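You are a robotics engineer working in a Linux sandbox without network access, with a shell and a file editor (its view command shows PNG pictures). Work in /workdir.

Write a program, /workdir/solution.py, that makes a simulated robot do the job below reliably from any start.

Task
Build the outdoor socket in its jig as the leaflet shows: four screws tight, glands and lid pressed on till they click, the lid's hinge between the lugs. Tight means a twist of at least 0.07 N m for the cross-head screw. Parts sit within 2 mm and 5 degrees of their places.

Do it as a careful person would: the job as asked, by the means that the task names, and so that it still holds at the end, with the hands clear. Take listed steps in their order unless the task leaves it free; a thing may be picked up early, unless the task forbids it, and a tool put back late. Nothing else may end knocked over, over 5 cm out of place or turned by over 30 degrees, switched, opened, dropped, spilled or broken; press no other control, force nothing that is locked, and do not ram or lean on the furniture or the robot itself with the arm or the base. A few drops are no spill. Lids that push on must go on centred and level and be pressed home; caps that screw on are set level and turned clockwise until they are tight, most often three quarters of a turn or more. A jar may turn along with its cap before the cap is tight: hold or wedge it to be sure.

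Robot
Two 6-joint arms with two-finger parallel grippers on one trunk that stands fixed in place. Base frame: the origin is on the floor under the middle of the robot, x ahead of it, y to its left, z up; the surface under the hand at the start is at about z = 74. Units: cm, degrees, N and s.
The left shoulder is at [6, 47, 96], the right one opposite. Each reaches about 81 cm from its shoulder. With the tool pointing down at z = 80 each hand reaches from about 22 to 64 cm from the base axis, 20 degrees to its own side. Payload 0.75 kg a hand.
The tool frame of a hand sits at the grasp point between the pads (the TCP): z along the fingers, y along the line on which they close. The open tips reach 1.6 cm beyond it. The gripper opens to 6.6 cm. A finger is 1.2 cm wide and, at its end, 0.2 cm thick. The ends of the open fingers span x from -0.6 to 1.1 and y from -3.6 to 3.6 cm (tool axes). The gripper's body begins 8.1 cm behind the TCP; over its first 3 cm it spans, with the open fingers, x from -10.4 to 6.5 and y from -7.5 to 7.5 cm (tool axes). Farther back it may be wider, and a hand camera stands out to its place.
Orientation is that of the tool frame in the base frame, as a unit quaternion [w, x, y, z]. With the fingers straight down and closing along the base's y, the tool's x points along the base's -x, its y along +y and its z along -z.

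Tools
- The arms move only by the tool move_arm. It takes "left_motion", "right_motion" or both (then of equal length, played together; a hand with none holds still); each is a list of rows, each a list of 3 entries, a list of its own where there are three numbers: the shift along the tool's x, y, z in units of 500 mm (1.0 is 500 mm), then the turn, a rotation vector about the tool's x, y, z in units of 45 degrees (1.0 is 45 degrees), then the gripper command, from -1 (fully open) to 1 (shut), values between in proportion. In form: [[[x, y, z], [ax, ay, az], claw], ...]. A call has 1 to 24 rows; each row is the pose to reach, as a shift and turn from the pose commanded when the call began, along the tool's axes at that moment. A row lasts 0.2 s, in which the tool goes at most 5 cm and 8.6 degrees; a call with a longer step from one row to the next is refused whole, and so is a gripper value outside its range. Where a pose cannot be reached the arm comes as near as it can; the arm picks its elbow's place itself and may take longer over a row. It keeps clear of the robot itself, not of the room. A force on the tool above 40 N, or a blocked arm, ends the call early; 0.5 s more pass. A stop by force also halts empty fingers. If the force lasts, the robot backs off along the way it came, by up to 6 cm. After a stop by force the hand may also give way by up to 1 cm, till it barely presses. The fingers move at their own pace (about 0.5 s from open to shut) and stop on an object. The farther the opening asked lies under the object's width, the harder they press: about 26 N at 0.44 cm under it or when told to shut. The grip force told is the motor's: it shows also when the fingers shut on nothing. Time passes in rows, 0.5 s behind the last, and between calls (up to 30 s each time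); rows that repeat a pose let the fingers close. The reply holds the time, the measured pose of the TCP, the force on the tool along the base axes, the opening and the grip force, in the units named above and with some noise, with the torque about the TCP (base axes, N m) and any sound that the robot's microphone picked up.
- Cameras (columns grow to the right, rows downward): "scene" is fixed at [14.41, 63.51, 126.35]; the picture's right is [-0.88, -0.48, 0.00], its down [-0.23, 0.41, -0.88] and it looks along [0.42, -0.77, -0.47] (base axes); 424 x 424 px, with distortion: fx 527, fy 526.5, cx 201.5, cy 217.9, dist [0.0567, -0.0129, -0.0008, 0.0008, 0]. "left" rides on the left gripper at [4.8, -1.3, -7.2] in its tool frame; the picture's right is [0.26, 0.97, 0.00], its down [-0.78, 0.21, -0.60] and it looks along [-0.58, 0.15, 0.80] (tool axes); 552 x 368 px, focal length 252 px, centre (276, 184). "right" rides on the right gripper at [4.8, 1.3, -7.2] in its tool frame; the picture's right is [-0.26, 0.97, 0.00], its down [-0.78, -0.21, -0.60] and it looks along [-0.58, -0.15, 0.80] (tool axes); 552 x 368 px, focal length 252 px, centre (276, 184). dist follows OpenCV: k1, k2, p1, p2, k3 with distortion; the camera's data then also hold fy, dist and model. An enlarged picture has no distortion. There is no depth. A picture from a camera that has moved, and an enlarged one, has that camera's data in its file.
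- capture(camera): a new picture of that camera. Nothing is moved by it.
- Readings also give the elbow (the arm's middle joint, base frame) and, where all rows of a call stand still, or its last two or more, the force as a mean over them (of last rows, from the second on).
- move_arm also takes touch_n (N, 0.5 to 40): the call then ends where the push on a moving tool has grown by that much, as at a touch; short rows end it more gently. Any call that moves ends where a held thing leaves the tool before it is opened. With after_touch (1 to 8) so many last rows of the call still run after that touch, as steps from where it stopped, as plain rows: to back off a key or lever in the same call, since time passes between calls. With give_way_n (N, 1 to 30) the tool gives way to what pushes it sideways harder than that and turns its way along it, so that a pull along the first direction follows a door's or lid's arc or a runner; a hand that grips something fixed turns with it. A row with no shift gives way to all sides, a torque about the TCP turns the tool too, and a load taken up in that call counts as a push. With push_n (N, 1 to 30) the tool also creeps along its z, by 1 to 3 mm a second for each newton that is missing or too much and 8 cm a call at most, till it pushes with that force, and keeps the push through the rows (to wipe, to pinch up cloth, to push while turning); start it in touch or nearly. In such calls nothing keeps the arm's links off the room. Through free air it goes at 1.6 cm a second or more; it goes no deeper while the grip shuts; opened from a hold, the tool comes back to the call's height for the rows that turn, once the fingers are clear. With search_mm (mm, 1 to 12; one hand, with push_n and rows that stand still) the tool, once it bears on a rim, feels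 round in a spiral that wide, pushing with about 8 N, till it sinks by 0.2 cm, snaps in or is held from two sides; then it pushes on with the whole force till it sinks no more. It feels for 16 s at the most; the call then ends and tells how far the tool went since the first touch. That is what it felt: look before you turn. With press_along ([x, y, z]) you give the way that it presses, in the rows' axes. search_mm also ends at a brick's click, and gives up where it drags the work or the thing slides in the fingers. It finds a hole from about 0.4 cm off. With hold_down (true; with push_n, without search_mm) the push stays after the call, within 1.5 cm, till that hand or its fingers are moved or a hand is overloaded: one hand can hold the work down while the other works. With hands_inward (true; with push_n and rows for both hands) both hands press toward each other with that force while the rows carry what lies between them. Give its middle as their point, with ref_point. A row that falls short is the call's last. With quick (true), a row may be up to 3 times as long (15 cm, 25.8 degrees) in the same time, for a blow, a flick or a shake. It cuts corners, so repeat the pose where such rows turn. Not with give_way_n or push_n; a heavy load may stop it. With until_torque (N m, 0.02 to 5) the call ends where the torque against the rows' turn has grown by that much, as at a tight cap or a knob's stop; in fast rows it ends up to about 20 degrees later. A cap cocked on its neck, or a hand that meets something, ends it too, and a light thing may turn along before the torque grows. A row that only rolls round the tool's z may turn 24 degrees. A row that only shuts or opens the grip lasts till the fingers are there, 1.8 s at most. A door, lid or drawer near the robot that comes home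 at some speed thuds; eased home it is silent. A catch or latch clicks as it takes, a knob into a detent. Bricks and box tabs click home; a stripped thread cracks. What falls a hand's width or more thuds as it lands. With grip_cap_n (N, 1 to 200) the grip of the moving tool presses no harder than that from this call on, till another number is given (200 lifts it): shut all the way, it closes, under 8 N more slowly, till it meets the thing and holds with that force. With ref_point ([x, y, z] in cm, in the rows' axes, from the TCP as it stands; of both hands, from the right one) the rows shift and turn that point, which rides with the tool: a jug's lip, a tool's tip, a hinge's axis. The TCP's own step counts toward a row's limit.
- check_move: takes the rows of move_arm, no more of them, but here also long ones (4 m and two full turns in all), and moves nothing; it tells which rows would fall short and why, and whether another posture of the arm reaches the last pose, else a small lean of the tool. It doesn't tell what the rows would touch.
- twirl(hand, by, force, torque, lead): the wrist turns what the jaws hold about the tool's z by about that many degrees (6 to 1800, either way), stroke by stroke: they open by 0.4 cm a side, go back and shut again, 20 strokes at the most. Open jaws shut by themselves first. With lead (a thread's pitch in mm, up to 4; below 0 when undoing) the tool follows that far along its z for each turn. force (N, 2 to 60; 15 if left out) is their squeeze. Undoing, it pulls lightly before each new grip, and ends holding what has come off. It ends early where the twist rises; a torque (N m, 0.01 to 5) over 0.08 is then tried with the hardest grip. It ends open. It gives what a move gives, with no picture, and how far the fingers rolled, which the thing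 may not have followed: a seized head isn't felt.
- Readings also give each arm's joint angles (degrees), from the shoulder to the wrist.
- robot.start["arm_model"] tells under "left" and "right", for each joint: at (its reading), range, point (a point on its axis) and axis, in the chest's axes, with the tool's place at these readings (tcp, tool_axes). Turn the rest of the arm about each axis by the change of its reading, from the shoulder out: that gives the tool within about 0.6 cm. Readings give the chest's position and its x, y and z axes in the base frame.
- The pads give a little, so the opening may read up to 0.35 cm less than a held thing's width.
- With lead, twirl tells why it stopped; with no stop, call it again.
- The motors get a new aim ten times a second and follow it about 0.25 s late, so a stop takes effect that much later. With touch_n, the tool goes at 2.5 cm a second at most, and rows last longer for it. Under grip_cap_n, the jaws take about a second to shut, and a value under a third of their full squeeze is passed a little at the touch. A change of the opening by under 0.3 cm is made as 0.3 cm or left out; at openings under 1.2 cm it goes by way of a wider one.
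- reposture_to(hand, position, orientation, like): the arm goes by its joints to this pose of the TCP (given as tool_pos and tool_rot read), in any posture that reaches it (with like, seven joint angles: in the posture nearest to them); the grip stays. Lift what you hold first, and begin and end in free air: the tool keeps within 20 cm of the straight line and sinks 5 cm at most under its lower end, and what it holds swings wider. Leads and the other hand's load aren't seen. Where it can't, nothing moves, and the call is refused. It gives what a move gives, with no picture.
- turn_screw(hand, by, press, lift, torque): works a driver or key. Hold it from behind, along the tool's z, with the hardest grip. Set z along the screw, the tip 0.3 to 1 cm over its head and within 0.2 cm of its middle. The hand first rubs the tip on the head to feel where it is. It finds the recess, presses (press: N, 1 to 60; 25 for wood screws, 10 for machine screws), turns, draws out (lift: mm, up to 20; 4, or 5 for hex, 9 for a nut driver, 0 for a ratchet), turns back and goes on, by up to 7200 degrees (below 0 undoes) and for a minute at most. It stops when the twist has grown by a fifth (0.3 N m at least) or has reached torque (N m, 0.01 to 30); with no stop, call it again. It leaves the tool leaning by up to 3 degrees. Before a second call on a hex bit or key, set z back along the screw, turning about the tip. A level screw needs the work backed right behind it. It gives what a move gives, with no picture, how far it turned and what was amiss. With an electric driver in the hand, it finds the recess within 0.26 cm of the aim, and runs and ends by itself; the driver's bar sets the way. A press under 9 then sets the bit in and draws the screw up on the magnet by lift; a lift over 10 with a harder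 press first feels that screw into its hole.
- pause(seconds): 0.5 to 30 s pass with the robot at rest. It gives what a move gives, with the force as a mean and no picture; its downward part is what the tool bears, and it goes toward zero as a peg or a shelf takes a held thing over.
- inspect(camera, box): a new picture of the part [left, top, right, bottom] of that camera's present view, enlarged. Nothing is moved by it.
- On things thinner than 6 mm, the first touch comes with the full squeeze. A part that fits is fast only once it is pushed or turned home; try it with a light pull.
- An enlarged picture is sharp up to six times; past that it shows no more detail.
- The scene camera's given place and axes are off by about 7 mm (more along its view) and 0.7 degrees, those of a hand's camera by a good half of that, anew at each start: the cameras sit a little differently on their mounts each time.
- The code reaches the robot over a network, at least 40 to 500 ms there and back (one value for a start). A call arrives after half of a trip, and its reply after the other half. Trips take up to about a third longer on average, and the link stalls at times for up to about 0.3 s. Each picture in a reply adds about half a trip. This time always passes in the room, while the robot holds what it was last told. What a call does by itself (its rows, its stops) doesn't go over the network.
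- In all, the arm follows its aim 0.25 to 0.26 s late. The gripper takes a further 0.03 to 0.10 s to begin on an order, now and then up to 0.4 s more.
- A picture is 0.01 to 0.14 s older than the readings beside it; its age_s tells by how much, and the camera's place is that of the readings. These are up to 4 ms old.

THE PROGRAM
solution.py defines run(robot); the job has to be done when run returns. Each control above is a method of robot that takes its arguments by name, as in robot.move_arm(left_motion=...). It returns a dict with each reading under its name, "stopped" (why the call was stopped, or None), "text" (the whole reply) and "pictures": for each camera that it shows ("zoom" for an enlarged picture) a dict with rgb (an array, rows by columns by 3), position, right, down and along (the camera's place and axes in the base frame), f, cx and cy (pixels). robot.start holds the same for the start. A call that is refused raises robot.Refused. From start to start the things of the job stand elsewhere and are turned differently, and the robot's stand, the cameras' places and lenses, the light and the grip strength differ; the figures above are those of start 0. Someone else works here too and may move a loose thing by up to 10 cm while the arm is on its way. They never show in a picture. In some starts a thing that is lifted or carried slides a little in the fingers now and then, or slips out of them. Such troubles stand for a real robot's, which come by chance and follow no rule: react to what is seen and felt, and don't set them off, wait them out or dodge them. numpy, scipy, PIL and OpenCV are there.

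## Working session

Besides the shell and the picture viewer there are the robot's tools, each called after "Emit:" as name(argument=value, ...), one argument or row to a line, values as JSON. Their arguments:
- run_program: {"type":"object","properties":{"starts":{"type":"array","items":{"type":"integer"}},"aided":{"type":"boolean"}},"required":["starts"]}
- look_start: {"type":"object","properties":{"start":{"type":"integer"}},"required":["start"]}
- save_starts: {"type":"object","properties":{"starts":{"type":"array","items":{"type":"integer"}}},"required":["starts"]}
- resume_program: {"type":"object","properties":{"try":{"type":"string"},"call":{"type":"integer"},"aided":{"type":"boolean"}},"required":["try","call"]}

Start 0 reads:
clock: 0.0
left_tool_pos: [34.75, 5.82, 97.61]
left_tool_rot: [-0.007, 0.003, 1.0, 0.009]
left_wrist_force: [0.3, 0.6, 0.1]
left_moment: [-0.04, 0.0, 0.0]
left_grip_width: 6.61
left_finger_force: 0.1
left_joint angles: [55.0, 31.4, 0.0, 60.4, 0.1, 89.5, 54.7]
left_elbow: [17.8, 30.01, 118.47]
right_tool_pos: [34.01, -24.43, 107.76]
right_tool_rot: [-0.008, -0.001, 1.0, -0.007]
right_wrist_force: [0.4, -0.3, 0.1]
right_moment: [-0.01, 0.0, -0.02]
right_grip_width: 6.61
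right_finger_force: 0.1
right_joint angles: [38.9, 0.9, 0.0, 85.6, 0.0, 94.7, 38.8]
right_elbow: [11.0, -43.01, 125.89]
chest position: [-0.01, -0.02, 95.99]
chest axes: [[1.0, 0.0004, 0.0], [-0.0004, 1.0, 0.0], [0.0, 0.0, 1.0]]
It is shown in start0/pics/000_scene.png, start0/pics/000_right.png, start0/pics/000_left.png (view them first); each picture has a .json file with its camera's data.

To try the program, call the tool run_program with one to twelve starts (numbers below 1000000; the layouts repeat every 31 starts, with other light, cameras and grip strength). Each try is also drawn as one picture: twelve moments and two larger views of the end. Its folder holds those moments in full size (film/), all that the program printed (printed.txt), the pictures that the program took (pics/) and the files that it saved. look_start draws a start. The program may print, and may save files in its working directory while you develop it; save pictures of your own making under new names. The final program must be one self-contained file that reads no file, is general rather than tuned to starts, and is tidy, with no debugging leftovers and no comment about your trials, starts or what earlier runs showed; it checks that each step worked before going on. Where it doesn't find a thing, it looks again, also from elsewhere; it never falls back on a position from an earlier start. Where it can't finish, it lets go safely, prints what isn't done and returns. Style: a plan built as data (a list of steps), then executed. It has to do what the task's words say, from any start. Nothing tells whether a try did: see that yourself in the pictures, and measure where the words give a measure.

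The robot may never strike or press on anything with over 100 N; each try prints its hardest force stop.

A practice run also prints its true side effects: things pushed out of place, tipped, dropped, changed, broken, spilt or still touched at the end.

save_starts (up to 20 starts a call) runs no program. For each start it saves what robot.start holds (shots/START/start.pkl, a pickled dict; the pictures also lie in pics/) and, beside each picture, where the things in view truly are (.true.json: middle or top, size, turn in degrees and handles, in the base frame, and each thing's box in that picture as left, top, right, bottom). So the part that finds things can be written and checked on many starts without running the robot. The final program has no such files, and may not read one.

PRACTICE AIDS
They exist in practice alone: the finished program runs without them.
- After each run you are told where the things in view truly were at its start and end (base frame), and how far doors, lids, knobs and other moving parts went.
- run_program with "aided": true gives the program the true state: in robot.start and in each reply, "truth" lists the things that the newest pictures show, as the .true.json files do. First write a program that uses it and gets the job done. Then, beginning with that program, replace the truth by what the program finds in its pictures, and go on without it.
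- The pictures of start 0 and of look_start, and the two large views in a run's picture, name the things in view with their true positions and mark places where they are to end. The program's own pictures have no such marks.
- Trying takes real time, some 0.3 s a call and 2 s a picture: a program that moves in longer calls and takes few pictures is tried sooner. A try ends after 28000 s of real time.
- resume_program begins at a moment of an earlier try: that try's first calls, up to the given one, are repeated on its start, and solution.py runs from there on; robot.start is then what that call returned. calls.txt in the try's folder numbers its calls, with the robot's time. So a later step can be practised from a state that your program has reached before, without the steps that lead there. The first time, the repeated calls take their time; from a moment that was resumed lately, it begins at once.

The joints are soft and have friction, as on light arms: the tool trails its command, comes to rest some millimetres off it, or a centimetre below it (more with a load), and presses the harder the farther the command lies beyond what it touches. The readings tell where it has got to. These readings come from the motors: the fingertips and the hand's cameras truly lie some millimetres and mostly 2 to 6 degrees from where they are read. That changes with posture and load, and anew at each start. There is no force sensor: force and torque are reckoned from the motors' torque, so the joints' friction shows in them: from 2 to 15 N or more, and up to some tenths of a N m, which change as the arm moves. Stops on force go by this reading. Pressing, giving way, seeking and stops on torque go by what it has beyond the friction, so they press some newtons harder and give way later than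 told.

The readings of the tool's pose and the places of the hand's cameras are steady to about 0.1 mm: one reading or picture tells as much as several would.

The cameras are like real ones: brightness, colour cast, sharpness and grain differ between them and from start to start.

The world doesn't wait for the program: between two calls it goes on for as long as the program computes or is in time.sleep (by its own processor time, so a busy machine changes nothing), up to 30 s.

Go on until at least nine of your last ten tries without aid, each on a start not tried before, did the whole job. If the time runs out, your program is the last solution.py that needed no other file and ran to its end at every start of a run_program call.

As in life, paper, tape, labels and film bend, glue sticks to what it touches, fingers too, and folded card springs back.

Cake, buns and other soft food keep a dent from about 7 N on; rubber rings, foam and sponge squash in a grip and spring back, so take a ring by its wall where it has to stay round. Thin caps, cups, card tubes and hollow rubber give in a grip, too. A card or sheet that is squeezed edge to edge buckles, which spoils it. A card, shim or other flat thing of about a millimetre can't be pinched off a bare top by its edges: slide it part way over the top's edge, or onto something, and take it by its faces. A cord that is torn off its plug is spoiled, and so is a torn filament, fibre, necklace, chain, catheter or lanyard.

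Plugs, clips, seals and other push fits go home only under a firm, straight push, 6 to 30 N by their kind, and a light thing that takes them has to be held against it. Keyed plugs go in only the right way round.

```bash
cd /workdir; ls -laR . | head -50; for f in start0/pics/*.json; do echo $f; cat $f; echo; done; nproc; free -g; python3 -V; pip list 2>/dev/null
```

```text
.:
total 16
drwxr-xr-x  4 agent agent 4096 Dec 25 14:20 .
drwxr-xr-x 22 root  root  4096 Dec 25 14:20 ..
drwxr-xr-x  2 agent agent 4096 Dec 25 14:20 pics
drwxr-xr-x  3 agent agent 4096 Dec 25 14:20 start0

./pics:
total 8
drwxr-xr-x 2 agent agent 4096 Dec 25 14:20 .
drwxr-xr-x 4 agent agent 4096 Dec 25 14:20 ..

./start0:
total 12
drwxr-xr-x 3 agent agent 4096 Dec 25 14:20 .
drwxr-xr-x 4 agent agent 4096 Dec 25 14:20 ..
drwxr-xr-x 2 agent agent 4096 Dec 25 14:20 pics

./start0/pics:
total 820
drwxr-xr-x 2 agent agent   4096 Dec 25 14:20 .
drwxr-xr-x 3 agent agent   4096 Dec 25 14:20 ..
-rw-r--r-- 1 agent agent    193 Jan  1  1970 000_left.json
-rw-r--r-- 1 agent agent 278357 Jan  1  1970 000_left.png
-rw-r--r-- 1 agent agent    198 Jan  1  1970 000_right.json
-rw-r--r-- 1 agent agent 274484 Jan  1  1970 000_right.png
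-rw-r--r-- 1 agent agent    276 Jan  1  1970 000_scene.json
-rw-r--r-- 1 agent agent 261313 Jan  1  1970 000_scene.png
start0/pics/000_left.json
{"position": [30.01, 4.41, 104.83], "right": [-0.2513, 0.9676, 0.0214], "down": [0.786, 0.1911, 0.588], "along": [0.5649, 0.1646, -0.8086], "f": 252.2, "cx": 276.0, "cy": 184.0, "age_s": 0.022}
start0/pics/000_right.json
{"position": [29.36, -23.14, 114.97], "right": [0.2541, 0.9671, -0.0168], "down": [0.786, -0.1964, 0.5861], "along": [0.5635, -0.1621, -0.8101], "f": 252.2, "cx": 276.0, "cy": 184.0, "age_s": 0.026}
start0/pics/000_scene.json
{"position": [14.41, 63.51, 126.35], "right": [-0.8782, -0.4783, 0.0], "down": [-0.2258, 0.4146, -0.8815], "along": [0.4217, -0.7741, -0.4721], "f": 527.0, "cx": 201.5, "cy": 217.9, "fy": 526.5, "dist": [0.0567, -0.0129, -0.0008, 0.0008, 0], "model": "radial", "age_s": 0.058}
2
               total        used        free      shared  buff/cache   available
Mem:               3           0           3           0           0           3
Swap:              0           0           0
Python 3.13.15
```

View /workdir/start0/pics/000_scene.png

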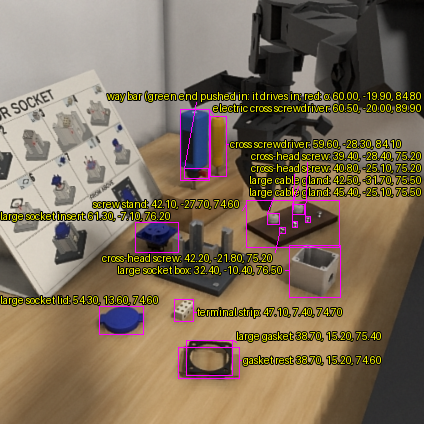

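View /workdir/start0/pics/000_right.png

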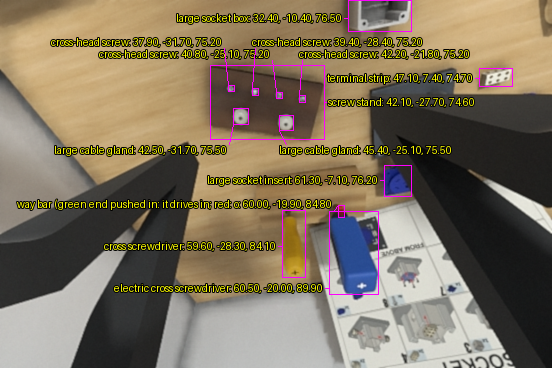

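View /workdir/start0/pics/000_left.png

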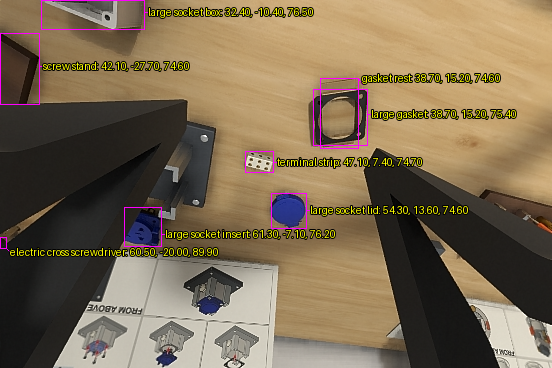

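Emit:
save_starts(
  starts=[0,1,2,3,4,5,6,7,8,9,10,11,12,13,14,15,16,17,18,19],
)

```text
shots/0: start.pkl, pics/000_scene.true.json, pics/000_right.true.json, pics/000_left.true.json
shots/1: start.pkl, pics/000_scene.true.json, pics/000_right.true.json, pics/000_left.true.json
shots/2: start.pkl, pics/000_scene.true.json, pics/000_right.true.json, pics/000_left.true.json
shots/3: start.pkl, pics/000_scene.true.json, pics/000_right.true.json, pics/000_left.true.json
shots/4: start.pkl, pics/000_scene.true.json, pics/000_right.true.json, pics/000_left.true.json
shots/5: start.pkl, pics/000_scene.true.json, pics/000_right.true.json, pics/000_left.true.json
shots/6: start.pkl, pics/000_scene.true.json, pics/000_right.true.json, pics/000_left.true.json
shots/7: start.pkl, pics/000_scene.true.json, pics/000_right.true.json, pics/000_left.true.json
shots/8: start.pkl, pics/000_scene.true.json, pics/000_right.true.json, pics/000_left.true.json
shots/9: start.pkl, pics/000_scene.true.json, pics/000_right.true.json, pics/000_left.true.json
shots/10: start.pkl, pics/000_scene.true.json, pics/000_right.true.json, pics/000_left.true.json
shots/11: start.pkl, pics/000_scene.true.json, pics/000_right.true.json, pics/000_left.true.json
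shots/12: start.pkl, pics/000_scene.true.json, pics/000_right.true.json, pics/000_left.true.json
shots/13: start.pkl, pics/000_scene.true.json, pics/000_right.true.json, pics/000_left.true.json
shots/14: start.pkl, pics/000_scene.true.json, pics/000_right.true.json, pics/000_left.true.json
shots/15: start.pkl, pics/000_scene.true.json, pics/000_right.true.json, pics/000_left.true.json
shots/16: start.pkl, pics/000_scene.true.json, pics/000_right.true.json, pics/000_left.true.json
shots/17: start.pkl, pics/000_scene.true.json, pics/000_right.true.json, pics/000_left.true.json
shots/18: start.pkl, pics/000_scene.true.json, pics/000_right.true.json, pics/000_left.true.json
shots/19: start.pkl, pics/000_scene.true.json, pics/000_right.true.json, pics/000_left.true.json
```

```bash
cd /workdir; ls -R shots | head -40; python3 -c "
import numpy, scipy, cv2, PIL; print(numpy.__version__, scipy.__version__, cv2.__version__, PIL.__version__)"; python3 -c "import matplotlib; print(matplotlib.__version__)"; which gcc g++ cc
```

```text
shots:
0
1
10
11
12
13
14
15
16
17
18
19
2
3
4
5
6
7
8
9

shots/0:
pics
start.pkl

shots/0/pics:
000_left.json
000_left.png
000_left.true.json
000_right.json
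000_right.png
000_right.true.json
000_scene.json
000_scene.png
000_scene.true.json

shots/1:
pics
start.pkl
2.3.5 1.16.1 4.12.0 12.3.0Traceback (most recent call last):
  File "<string>", line 1, in <module>
    import matplotlib; print(matplotlib.__version__)
    ^^^^^^^^^^^^^^^^^
ModuleNotFoundError: No module named 'matplotlib'
which: no gcc in (/usr/local/sbin:/usr/local/bin:/usr/sbin:/usr/bin:/sbin:/bin)
which: no g++ in (/usr/local/sbin:/usr/local/bin:/usr/sbin:/usr/bin:/sbin:/bin)
which: no cc in (/usr/local/sbin:/usr/local/bin:/usr/sbin:/usr/bin:/sbin:/bin)
```

```bash
cd /workdir; cat shots/0/pics/000_scene.true.json; echo; python3 -c "
import pickle
d=pickle.load(open('shots/0/start.pkl','rb'))
for k,v in d.items():
    if k=='pictures':
        for c,p in v.items(): print(c,{a:(b.shape if a=='rgb' else b) for a,b in p.items()})
    else: print(k,':',v)
"
python3 -c "
import cv2,numpy as np
ims=[cv2.imread(f'shots/{i}/pics/000_scene.png') for i in range(20)]
print([i.shape for i in ims])
cv2.imwrite('/tmp/m1.png',np.vstack([np.hstack(ims[r*4:r*4+4]) for r in range(3)]))
cv2.imwrite('/tmp/m2.png',np.vstack([np.hstack(ims[r*4:r*4+4]) for r in range(3,5)]))
"
```

```text
{"time_s": 0.0, "things": [{"name": "large socket box", "centre": [32.4, -10.4, 76.5], "size": [6.0, 6.0, 5.0], "yaw": 174.0, "tilt": 0, "foot_top_z": [74.0, 79.0], "box": [289, 245, 340, 297]}, {"name": "terminal strip", "centre": [47.1, 7.4, 74.7], "size": [3.4, 1.6, 1.4], "yaw": 89.0, "tilt": 0, "foot_top_z": [74.0, 75.4], "box": [174, 299, 193, 321]}, {"name": "large gasket", "centre": [38.7, 15.2, 75.4], "size": [6.0, 6.0, 0.2], "yaw": -66.0, "tilt": 0, "foot_top_z": [75.3, 75.5], "box": [186, 340, 232, 375]}, {"name": "large socket insert", "centre": [61.3, -7.1, 76.2], "size": [6.0, 6.2,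 4.4], "yaw": -1.0, "tilt": 0, "foot_top_z": [74.0, 78.4], "box": [135, 222, 178, 252]}, {"name": "large cable gland", "centre": [45.4, -25.1, 75.5], "size": [2.4, 2.4, 2.3], "yaw": 67.0, "tilt": 0, "foot_top_z": [74.4, 76.7], "box": [267, 213, 279, 224]}, {"name": "large cable gland", "centre": [42.5, -31.7, 75.5], "size": [2.4, 2.4, 2.3], "yaw": 67.0, "tilt": 0, "foot_top_z": [74.4, 76.7], "box": [292, 204, 304, 214]}, {"name": "cross-head screw", "centre": [42.2, -21.8, 75.2], "size": [0.9, 0.9, 2.0], "yaw": 67.0, "tilt": 0, "foot_top_z": [74.2, 76.2], "box": [279, 227, 285, 233]}, {"name": "cross-head screw", "centre": [40.8, -25.1, 75.2], "size": [0.9, 0.9, 2.0], "yaw": 67.0, "tilt": 0, "foot_top_z": [74.2, 76.2], "box": [292, 221, 297, 227]}, {"name": "cross-head screw", "centre": [39.4, -28.4, 75.2], "size": [0.9, 0.9, 2.0], "yaw": 67.0, "tilt": 0, "foot_top_z": [74.2, 76.2], "box": [305, 216, 310, 222]}, {"name": "cross-head screw", "centre": [37.9, -31.7, 75.2], "size": [0.9, 0.9, 2.0], "yaw": 67.0, "tilt": 0, "foot_top_z": [74.2, 76.2]}, {"name": "large socket lid", "centre": [54.3, 13.6, 74.6], "size": [5.3, 6.4, 1.2], "yaw": -57.0, "tilt": 0, "foot_top_z": [74.0, 75.2], "box": [99, 306, 143, 334]}, {"name": "gasket rest", "centre": [38.7, 15.2, 74.6], "size": [4.0, 8.0, 1.3], "yaw": -66.0, "tilt": 0, "foot_top_z": [74.0, 75.3], "box": [178, 347, 239, 378]}, {"name": "electric cross screwdriver", "centre": [60.5, -20.0, 89.9], "size": [4.2, 4.2, 13.4], "yaw": -97.0, "tilt": 0, "foot_top_z": [83.2, 96.6], "box": [180, 109, 209, 180]}, {"name": "cross screwdriver", "centre": [59.6, -28.3, 84.1], "size": [3.2, 2.8, 19.0], "yaw": -97.0, "tilt": 1, "foot_top_z": [74.6, 93.6], "box": [210, 116, 226, 176]}, {"name": "screw stand", "centre": [42.1, -27.7, 74.6], "size":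 [17.0, 9.0, 1.3], "yaw": -113.0, "tilt": 0, "foot_top_z": [74.0, 75.3], "box": [246, 200, 339, 247]}, {"name": "way bar (green end pushed in: it drives in; red: o", "centre": [60.0, -19.9, 84.8], "moves": "slides", "axis": [-0.99, 0.12, -0.01], "now": 0.5, "shut_open": [-0.5, 0.5], "box": [184, 168, 208, 178]}]}
stopped : None
text : clock: 0.0
left_tool_pos: [34.75, 5.82, 97.61]
left_tool_rot: [-0.007, 0.003, 1.0, 0.009]
left_wrist_force: [0.3, 0.6, 0.1]
left_moment: [-0.04, 0.0, 0.0]
left_grip_width: 6.61
left_finger_force: 0.1
left_joint angles: [55.0, 31.4, 0.0, 60.4, 0.1, 89.5, 54.7]
left_elbow: [17.8, 30.01, 118.47]
right_tool_pos: [34.01, -24.43, 107.76]
right_tool_rot: [-0.008, -0.001, 1.0, -0.007]
right_wrist_force: [0.4, -0.3, 0.1]
right_moment: [-0.01, 0.0, -0.02]
right_grip_width: 6.61
right_finger_force: 0.1
right_joint angles: [38.9, 0.9, 0.0, 85.6, 0.0, 94.7, 38.8]
right_elbow: [11.0, -43.01, 125.89]
chest position: [-0.01, -0.02, 95.99]
chest axes: [[1.0, 0.0004, 0.0], [-0.0004, 1.0, 0.0], [0.0, 0.0, 1.0]]
clock : 0.0
left_tool_pos : [34.75, 5.82, 97.61]
left_tool_rot : [-0.007, 0.003, 1.0, 0.009]
left_wrist_force : [0.3, 0.6, 0.1]
left_moment : [-0.04, 0.0, 0.0]
left_grip_width : 6.61
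left_finger_force : 0.1
left_joint angles : [55.0, 31.4, 0.0, 60.4, 0.1, 89.5, 54.7]
left_elbow : [17.8, 30.01, 118.47]
right_tool_pos : [34.01, -24.43, 107.76]
right_tool_rot : [-0.008, -0.001, 1.0, -0.007]
right_wrist_force : [0.4, -0.3, 0.1]
right_moment : [-0.01, 0.0, -0.02]
right_grip_width : 6.61
right_finger_force : 0.1
right_joint angles : [38.9, 0.9, 0.0, 85.6, 0.0, 94.7, 38.8]
right_elbow : [11.0, -43.01, 125.89]
chest position : [-0.01, -0.02, 95.99]
chest axes : [[1.0, 0.0004, 0.0], [-0.0004, 1.0, 0.0], [0.0, 0.0, 1.0]]
scene {'position': array([ 14.41,  63.51, 126.35]), 'right': array([-0.8782, -0.4783,  0.    ]), 'down': array([-0.2258,  0.4146, -0.8815]), 'along': array([ 0.4217, -0.7741, -0.4721]), 'f': 527.0, 'cx': 201.5, 'cy': 217.9, 'fy': 526.5, 'dist': array([ 0.0567, -0.0129, -0.0008,  0.0008,  0.    ]), 'model': 'radial', 'age_s': 0.058, 'rgb': (424, 424, 3)}
right {'position': array([ 29.36, -23.14, 114.97]), 'right': array([ 0.2541,  0.9671, -0.0168]), 'down': array([ 0.786 , -0.1964,  0.5861]), 'along': array([ 0.5635, -0.1621, -0.8101]), 'f': 252.2, 'cx': 276.0, 'cy': 184.0, 'age_s': 0.026, 'rgb': (368, 552, 3)}
left {'position': array([ 30.01,   4.41, 104.83]), 'right': array([-0.2513,  0.9676,  0.0214]), 'down': array([0.786 , 0.1911, 0.588 ]), 'along': array([ 0.5649,  0.1646, -0.8086]), 'f': 252.2, 'cx': 276.0, 'cy': 184.0, 'age_s': 0.022, 'rgb': (368, 552, 3)}
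arm_model : {'left': {'at': [55.04, 31.36, 0.0, 60.42, 0.1, 89.54, 54.69], 'range': [[-175.0, 175.0], [-104.0, 70.0], [0.0, 0.0], [2.0, 178.0], [-175.0, 175.0], [-105.0, 126.0], [-175.0, 175.0]], 'point': [[6.0, 47.0, -4.8], [6.0, 47.0, 0.0], [6.0, 47.0, 0.0], [17.86, 30.04, 22.52], [29.31, 13.65, 21.89], [35.04, 5.46, 21.58], [34.89, 5.65, 11.11]], 'axis': [[0.0, 0.0, -1.0], [0.8196, 0.573, 0.0], [0.0, 0.0, 0.0], [0.8196, 0.573, 0.0], [-0.5727, 0.8192, 0.0312], [0.8195, 0.573, -0.0017], [0.0146, -0.0179, 0.9997]], 'slides': [False, False, False, False, False, False, False], 'tcp': [34.76, 5.82, 1.61], 'tool_axes': [[-0.9999, 0.0052, 0.0139], [0.0054, 0.9998, 0.0179], [-0.0138, 0.0179, -0.9997]]}, 'right': {'at': [38.9, 0.9, 0.0, 85.61, -0.02, 94.67, 38.78], 'range': [[-175.0, 175.0], [-104.0, 70.0], [0.0, 0.0], [2.0, 178.0], [-175.0, 175.0], [-105.0, 126.0], [-175.0, 175.0]], 'point': [[6.0, -47.0, -4.81], [6.0, -47.0, 0.0], [6.0, -47.0, 0.0], [11.0, -42.97, 29.9], [26.54, -30.43, 31.12], [34.3, -24.16, 31.73], [34.14, -24.3, 21.26]], 'axis': [[0.0, 0.0, 1.0], [-0.6279, 0.7783, 0.0], [0.0, 0.0, 0.0], [-0.6279, 0.7783, 0.0], [0.7768, 0.6267, 0.0609], [-0.6279, 0.7783, -0.0004], [-0.0158, -0.0132, -0.9998]], 'slides': [False, False, False, False, False, False, False], 'tcp': [34.0, -24.43, 11.76], 'tool_axes': [[-0.9999, -0.0011, 0.0151], [-0.0013, 0.9999, -0.0132], [-0.015, -0.0132, -0.9998]]}}
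[(424, 424, 3), (424, 424, 3), (424, 424, 3), (424, 424, 3), (424, 424, 3), (424, 424, 3), (424, 424, 3), (424, 424, 3), (424, 424, 3), (424, 424, 3), (424, 424, 3), (424, 424, 3), (424, 424, 3), (424, 424, 3), (424, 424, 3), (424, 424, 3), (424, 424, 3), (424, 424, 3), (424, 424, 3), (424, 424, 3)]
```

View /tmp/m1.png

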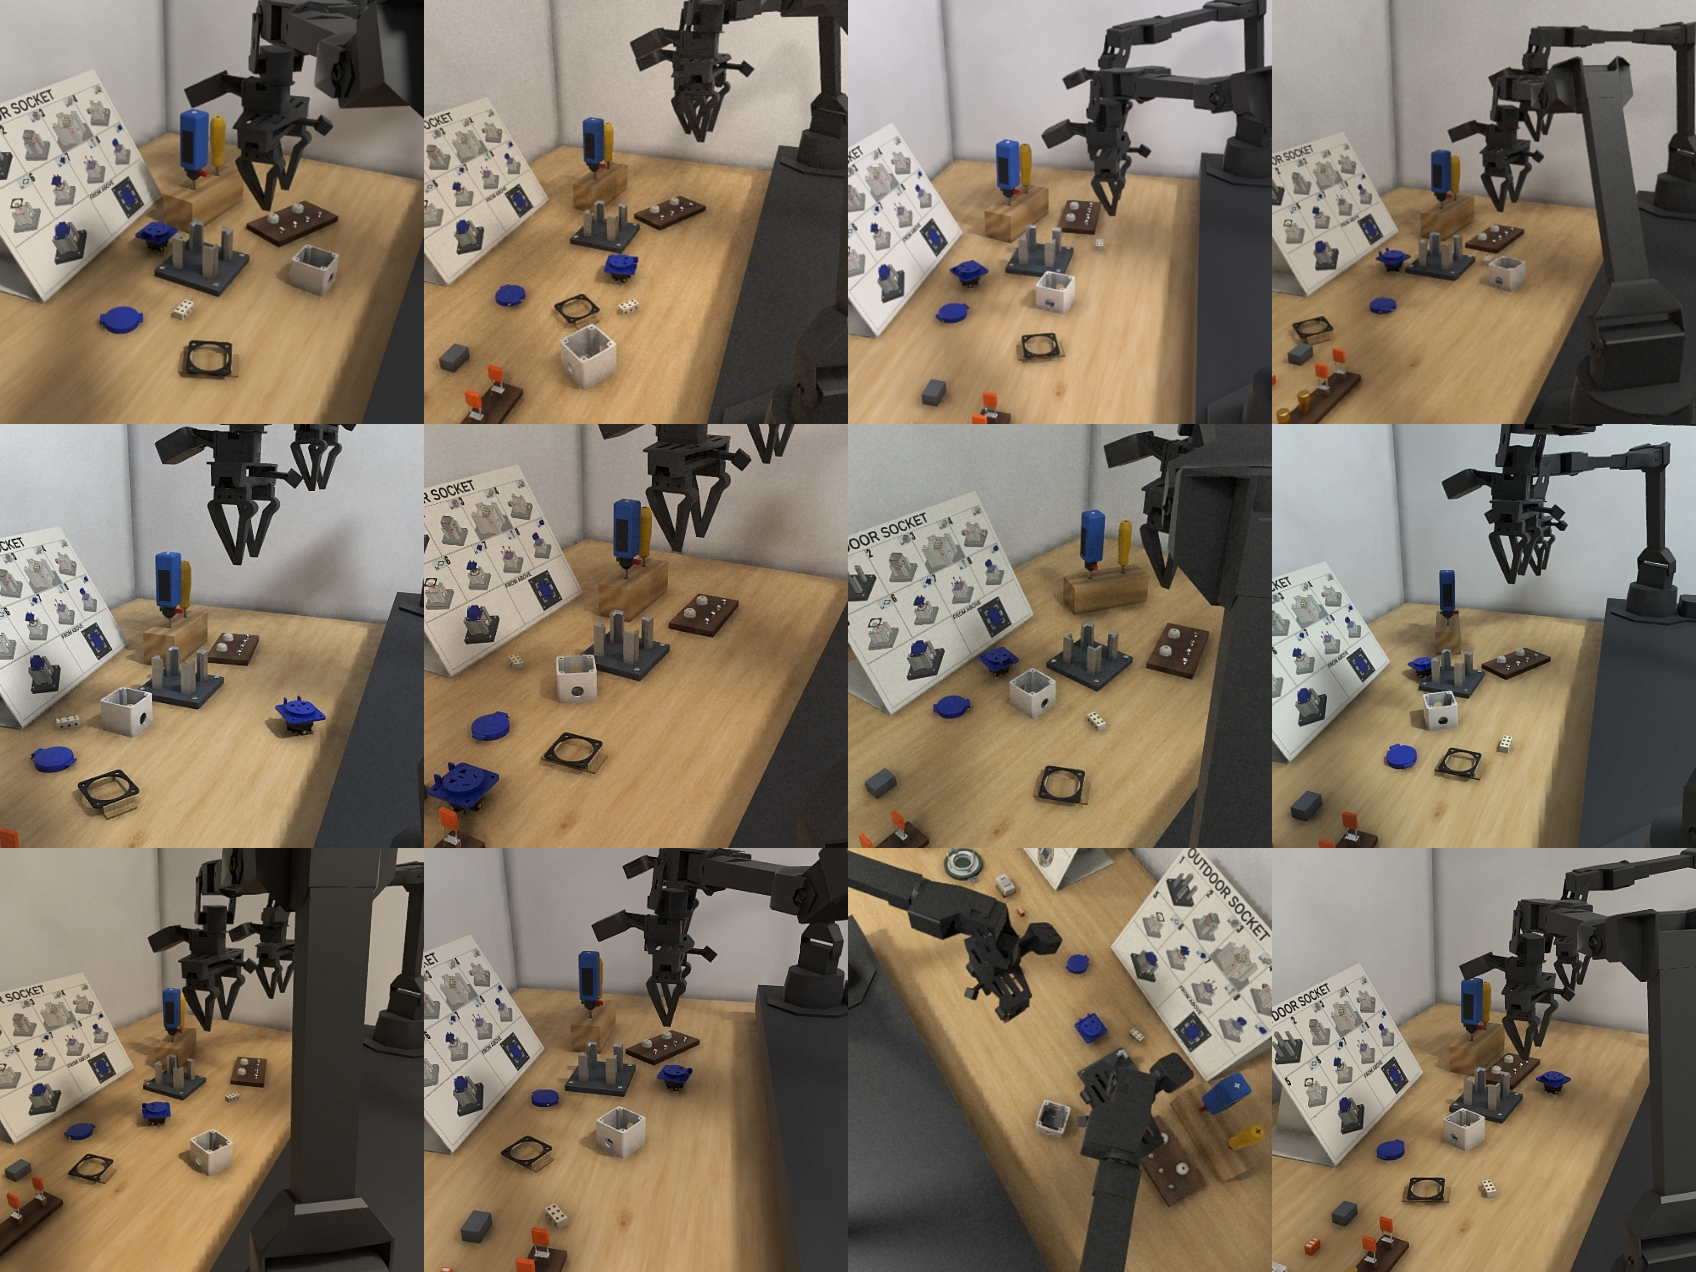

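View /tmp/m2.png

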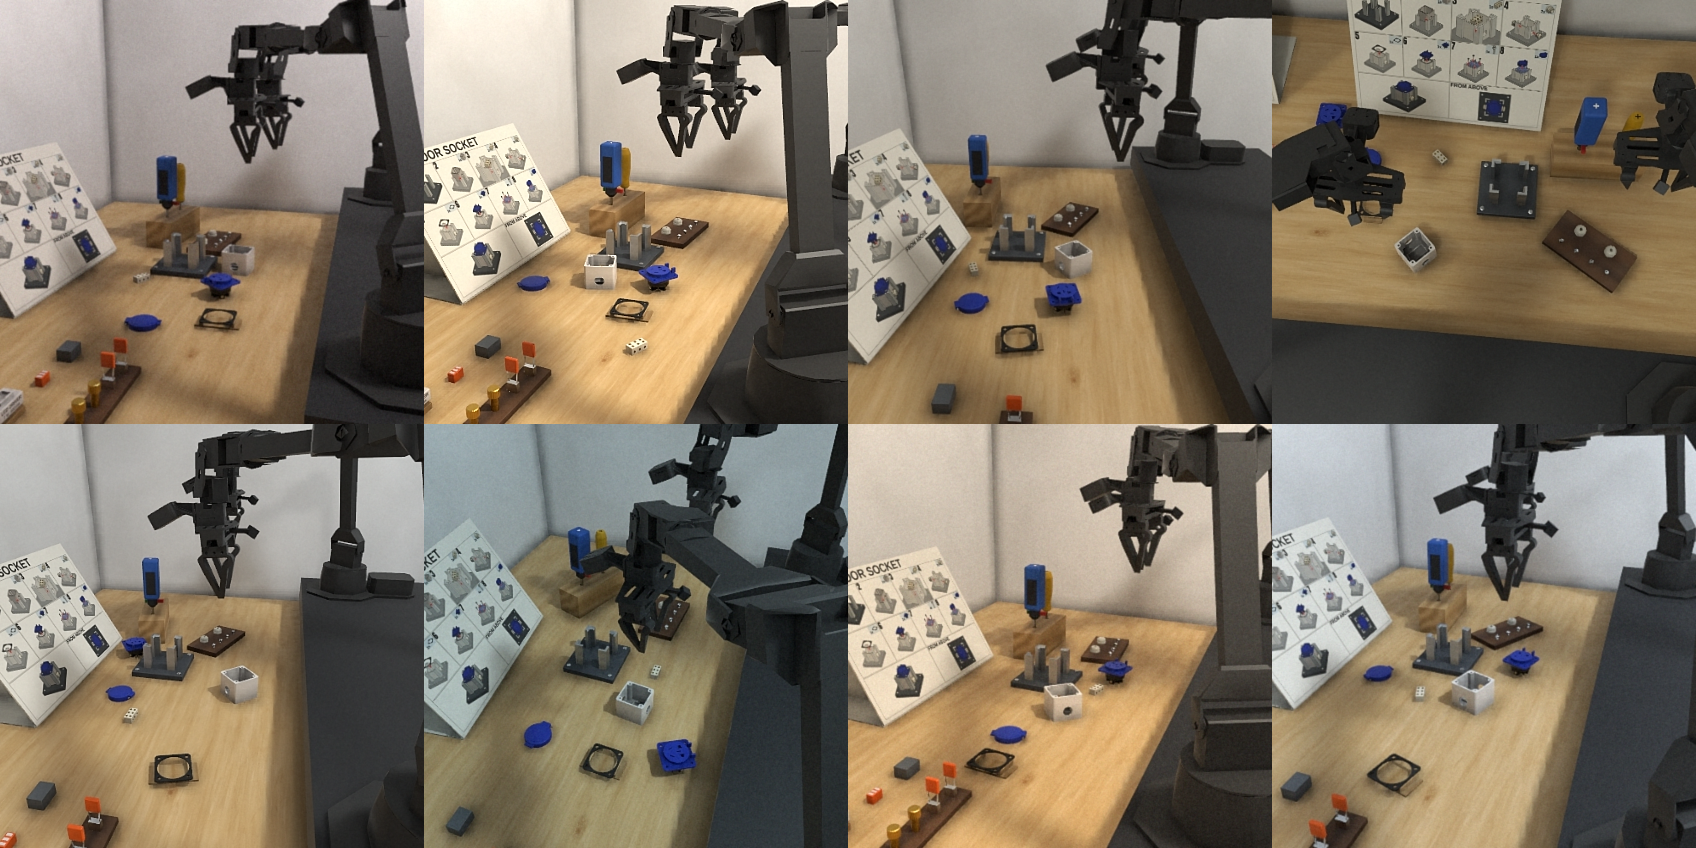

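Emit:
save_starts(
  starts=[20,21,22,23,24,25,26,27,28,29,30],
)

```text
shots/20: start.pkl, pics/000_scene.true.json, pics/000_right.true.json, pics/000_left.true.json
shots/21: start.pkl, pics/000_scene.true.json, pics/000_right.true.json, pics/000_left.true.json
shots/22: start.pkl, pics/000_scene.true.json, pics/000_right.true.json, pics/000_left.true.json
shots/23: start.pkl, pics/000_scene.true.json, pics/000_right.true.json, pics/000_left.true.json
shots/24: start.pkl, pics/000_scene.true.json, pics/000_right.true.json, pics/000_left.true.json
shots/25: start.pkl, pics/000_scene.true.json, pics/000_right.true.json, pics/000_left.true.json
shots/26: start.pkl, pics/000_scene.true.json, pics/000_right.true.json, pics/000_left.true.json
shots/27: start.pkl, pics/000_scene.true.json, pics/000_right.true.json, pics/000_left.true.json
shots/28: start.pkl, pics/000_scene.true.json, pics/000_right.true.json, pics/000_left.true.json
shots/29: start.pkl, pics/000_scene.true.json, pics/000_right.true.json, pics/000_left.true.json
shots/30: start.pkl, pics/000_scene.true.json, pics/000_right.true.json, pics/000_left.true.json
```

Emit:
look_start(
  start=10,
)

```text
clock: 0.0
left_tool_pos: [33.13, 12.34, 99.79]
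left_tool_rot: [-0.007, 0.001, 1.0, 0.008]
left_wrist_force: [0.1, 0.2, 0.0]
left_moment: [0.0, 0.0, 0.0]
left_grip_width: 6.61
left_finger_force: 0.1
left_joint angles: [51.9, 17.3, 0.0, 78.6, 0.1, 85.3, 51.7]
left_elbow: [14.99, 35.52, 122.91]
right_tool_pos: [38.45, -16.1, 97.74]
right_tool_rot: [-0.008, -0.003, 1.0, -0.007]
right_wrist_force: [-0.2, -0.4, -1.2]
right_moment: [-0.03, -0.01, -0.04]
right_grip_width: 6.61
right_finger_force: 0.0
right_joint angles: [43.5, 19.3, 0.0, 79.5, 0.1, 82.3, 43.1]
right_elbow: [17.3, -36.29, 122.31]
chest position: [-0.01, 0.01, 96.01]
chest axes: [[1.0, 0.0004, 0.0], [-0.0004, 1.0, 0.0], [0.0, 0.0, 1.0]]
pictures: runs/003_start10/pics/000_scene.png, runs/003_start10/pics/000_right.png, runs/003_start10/pics/000_left.png
```

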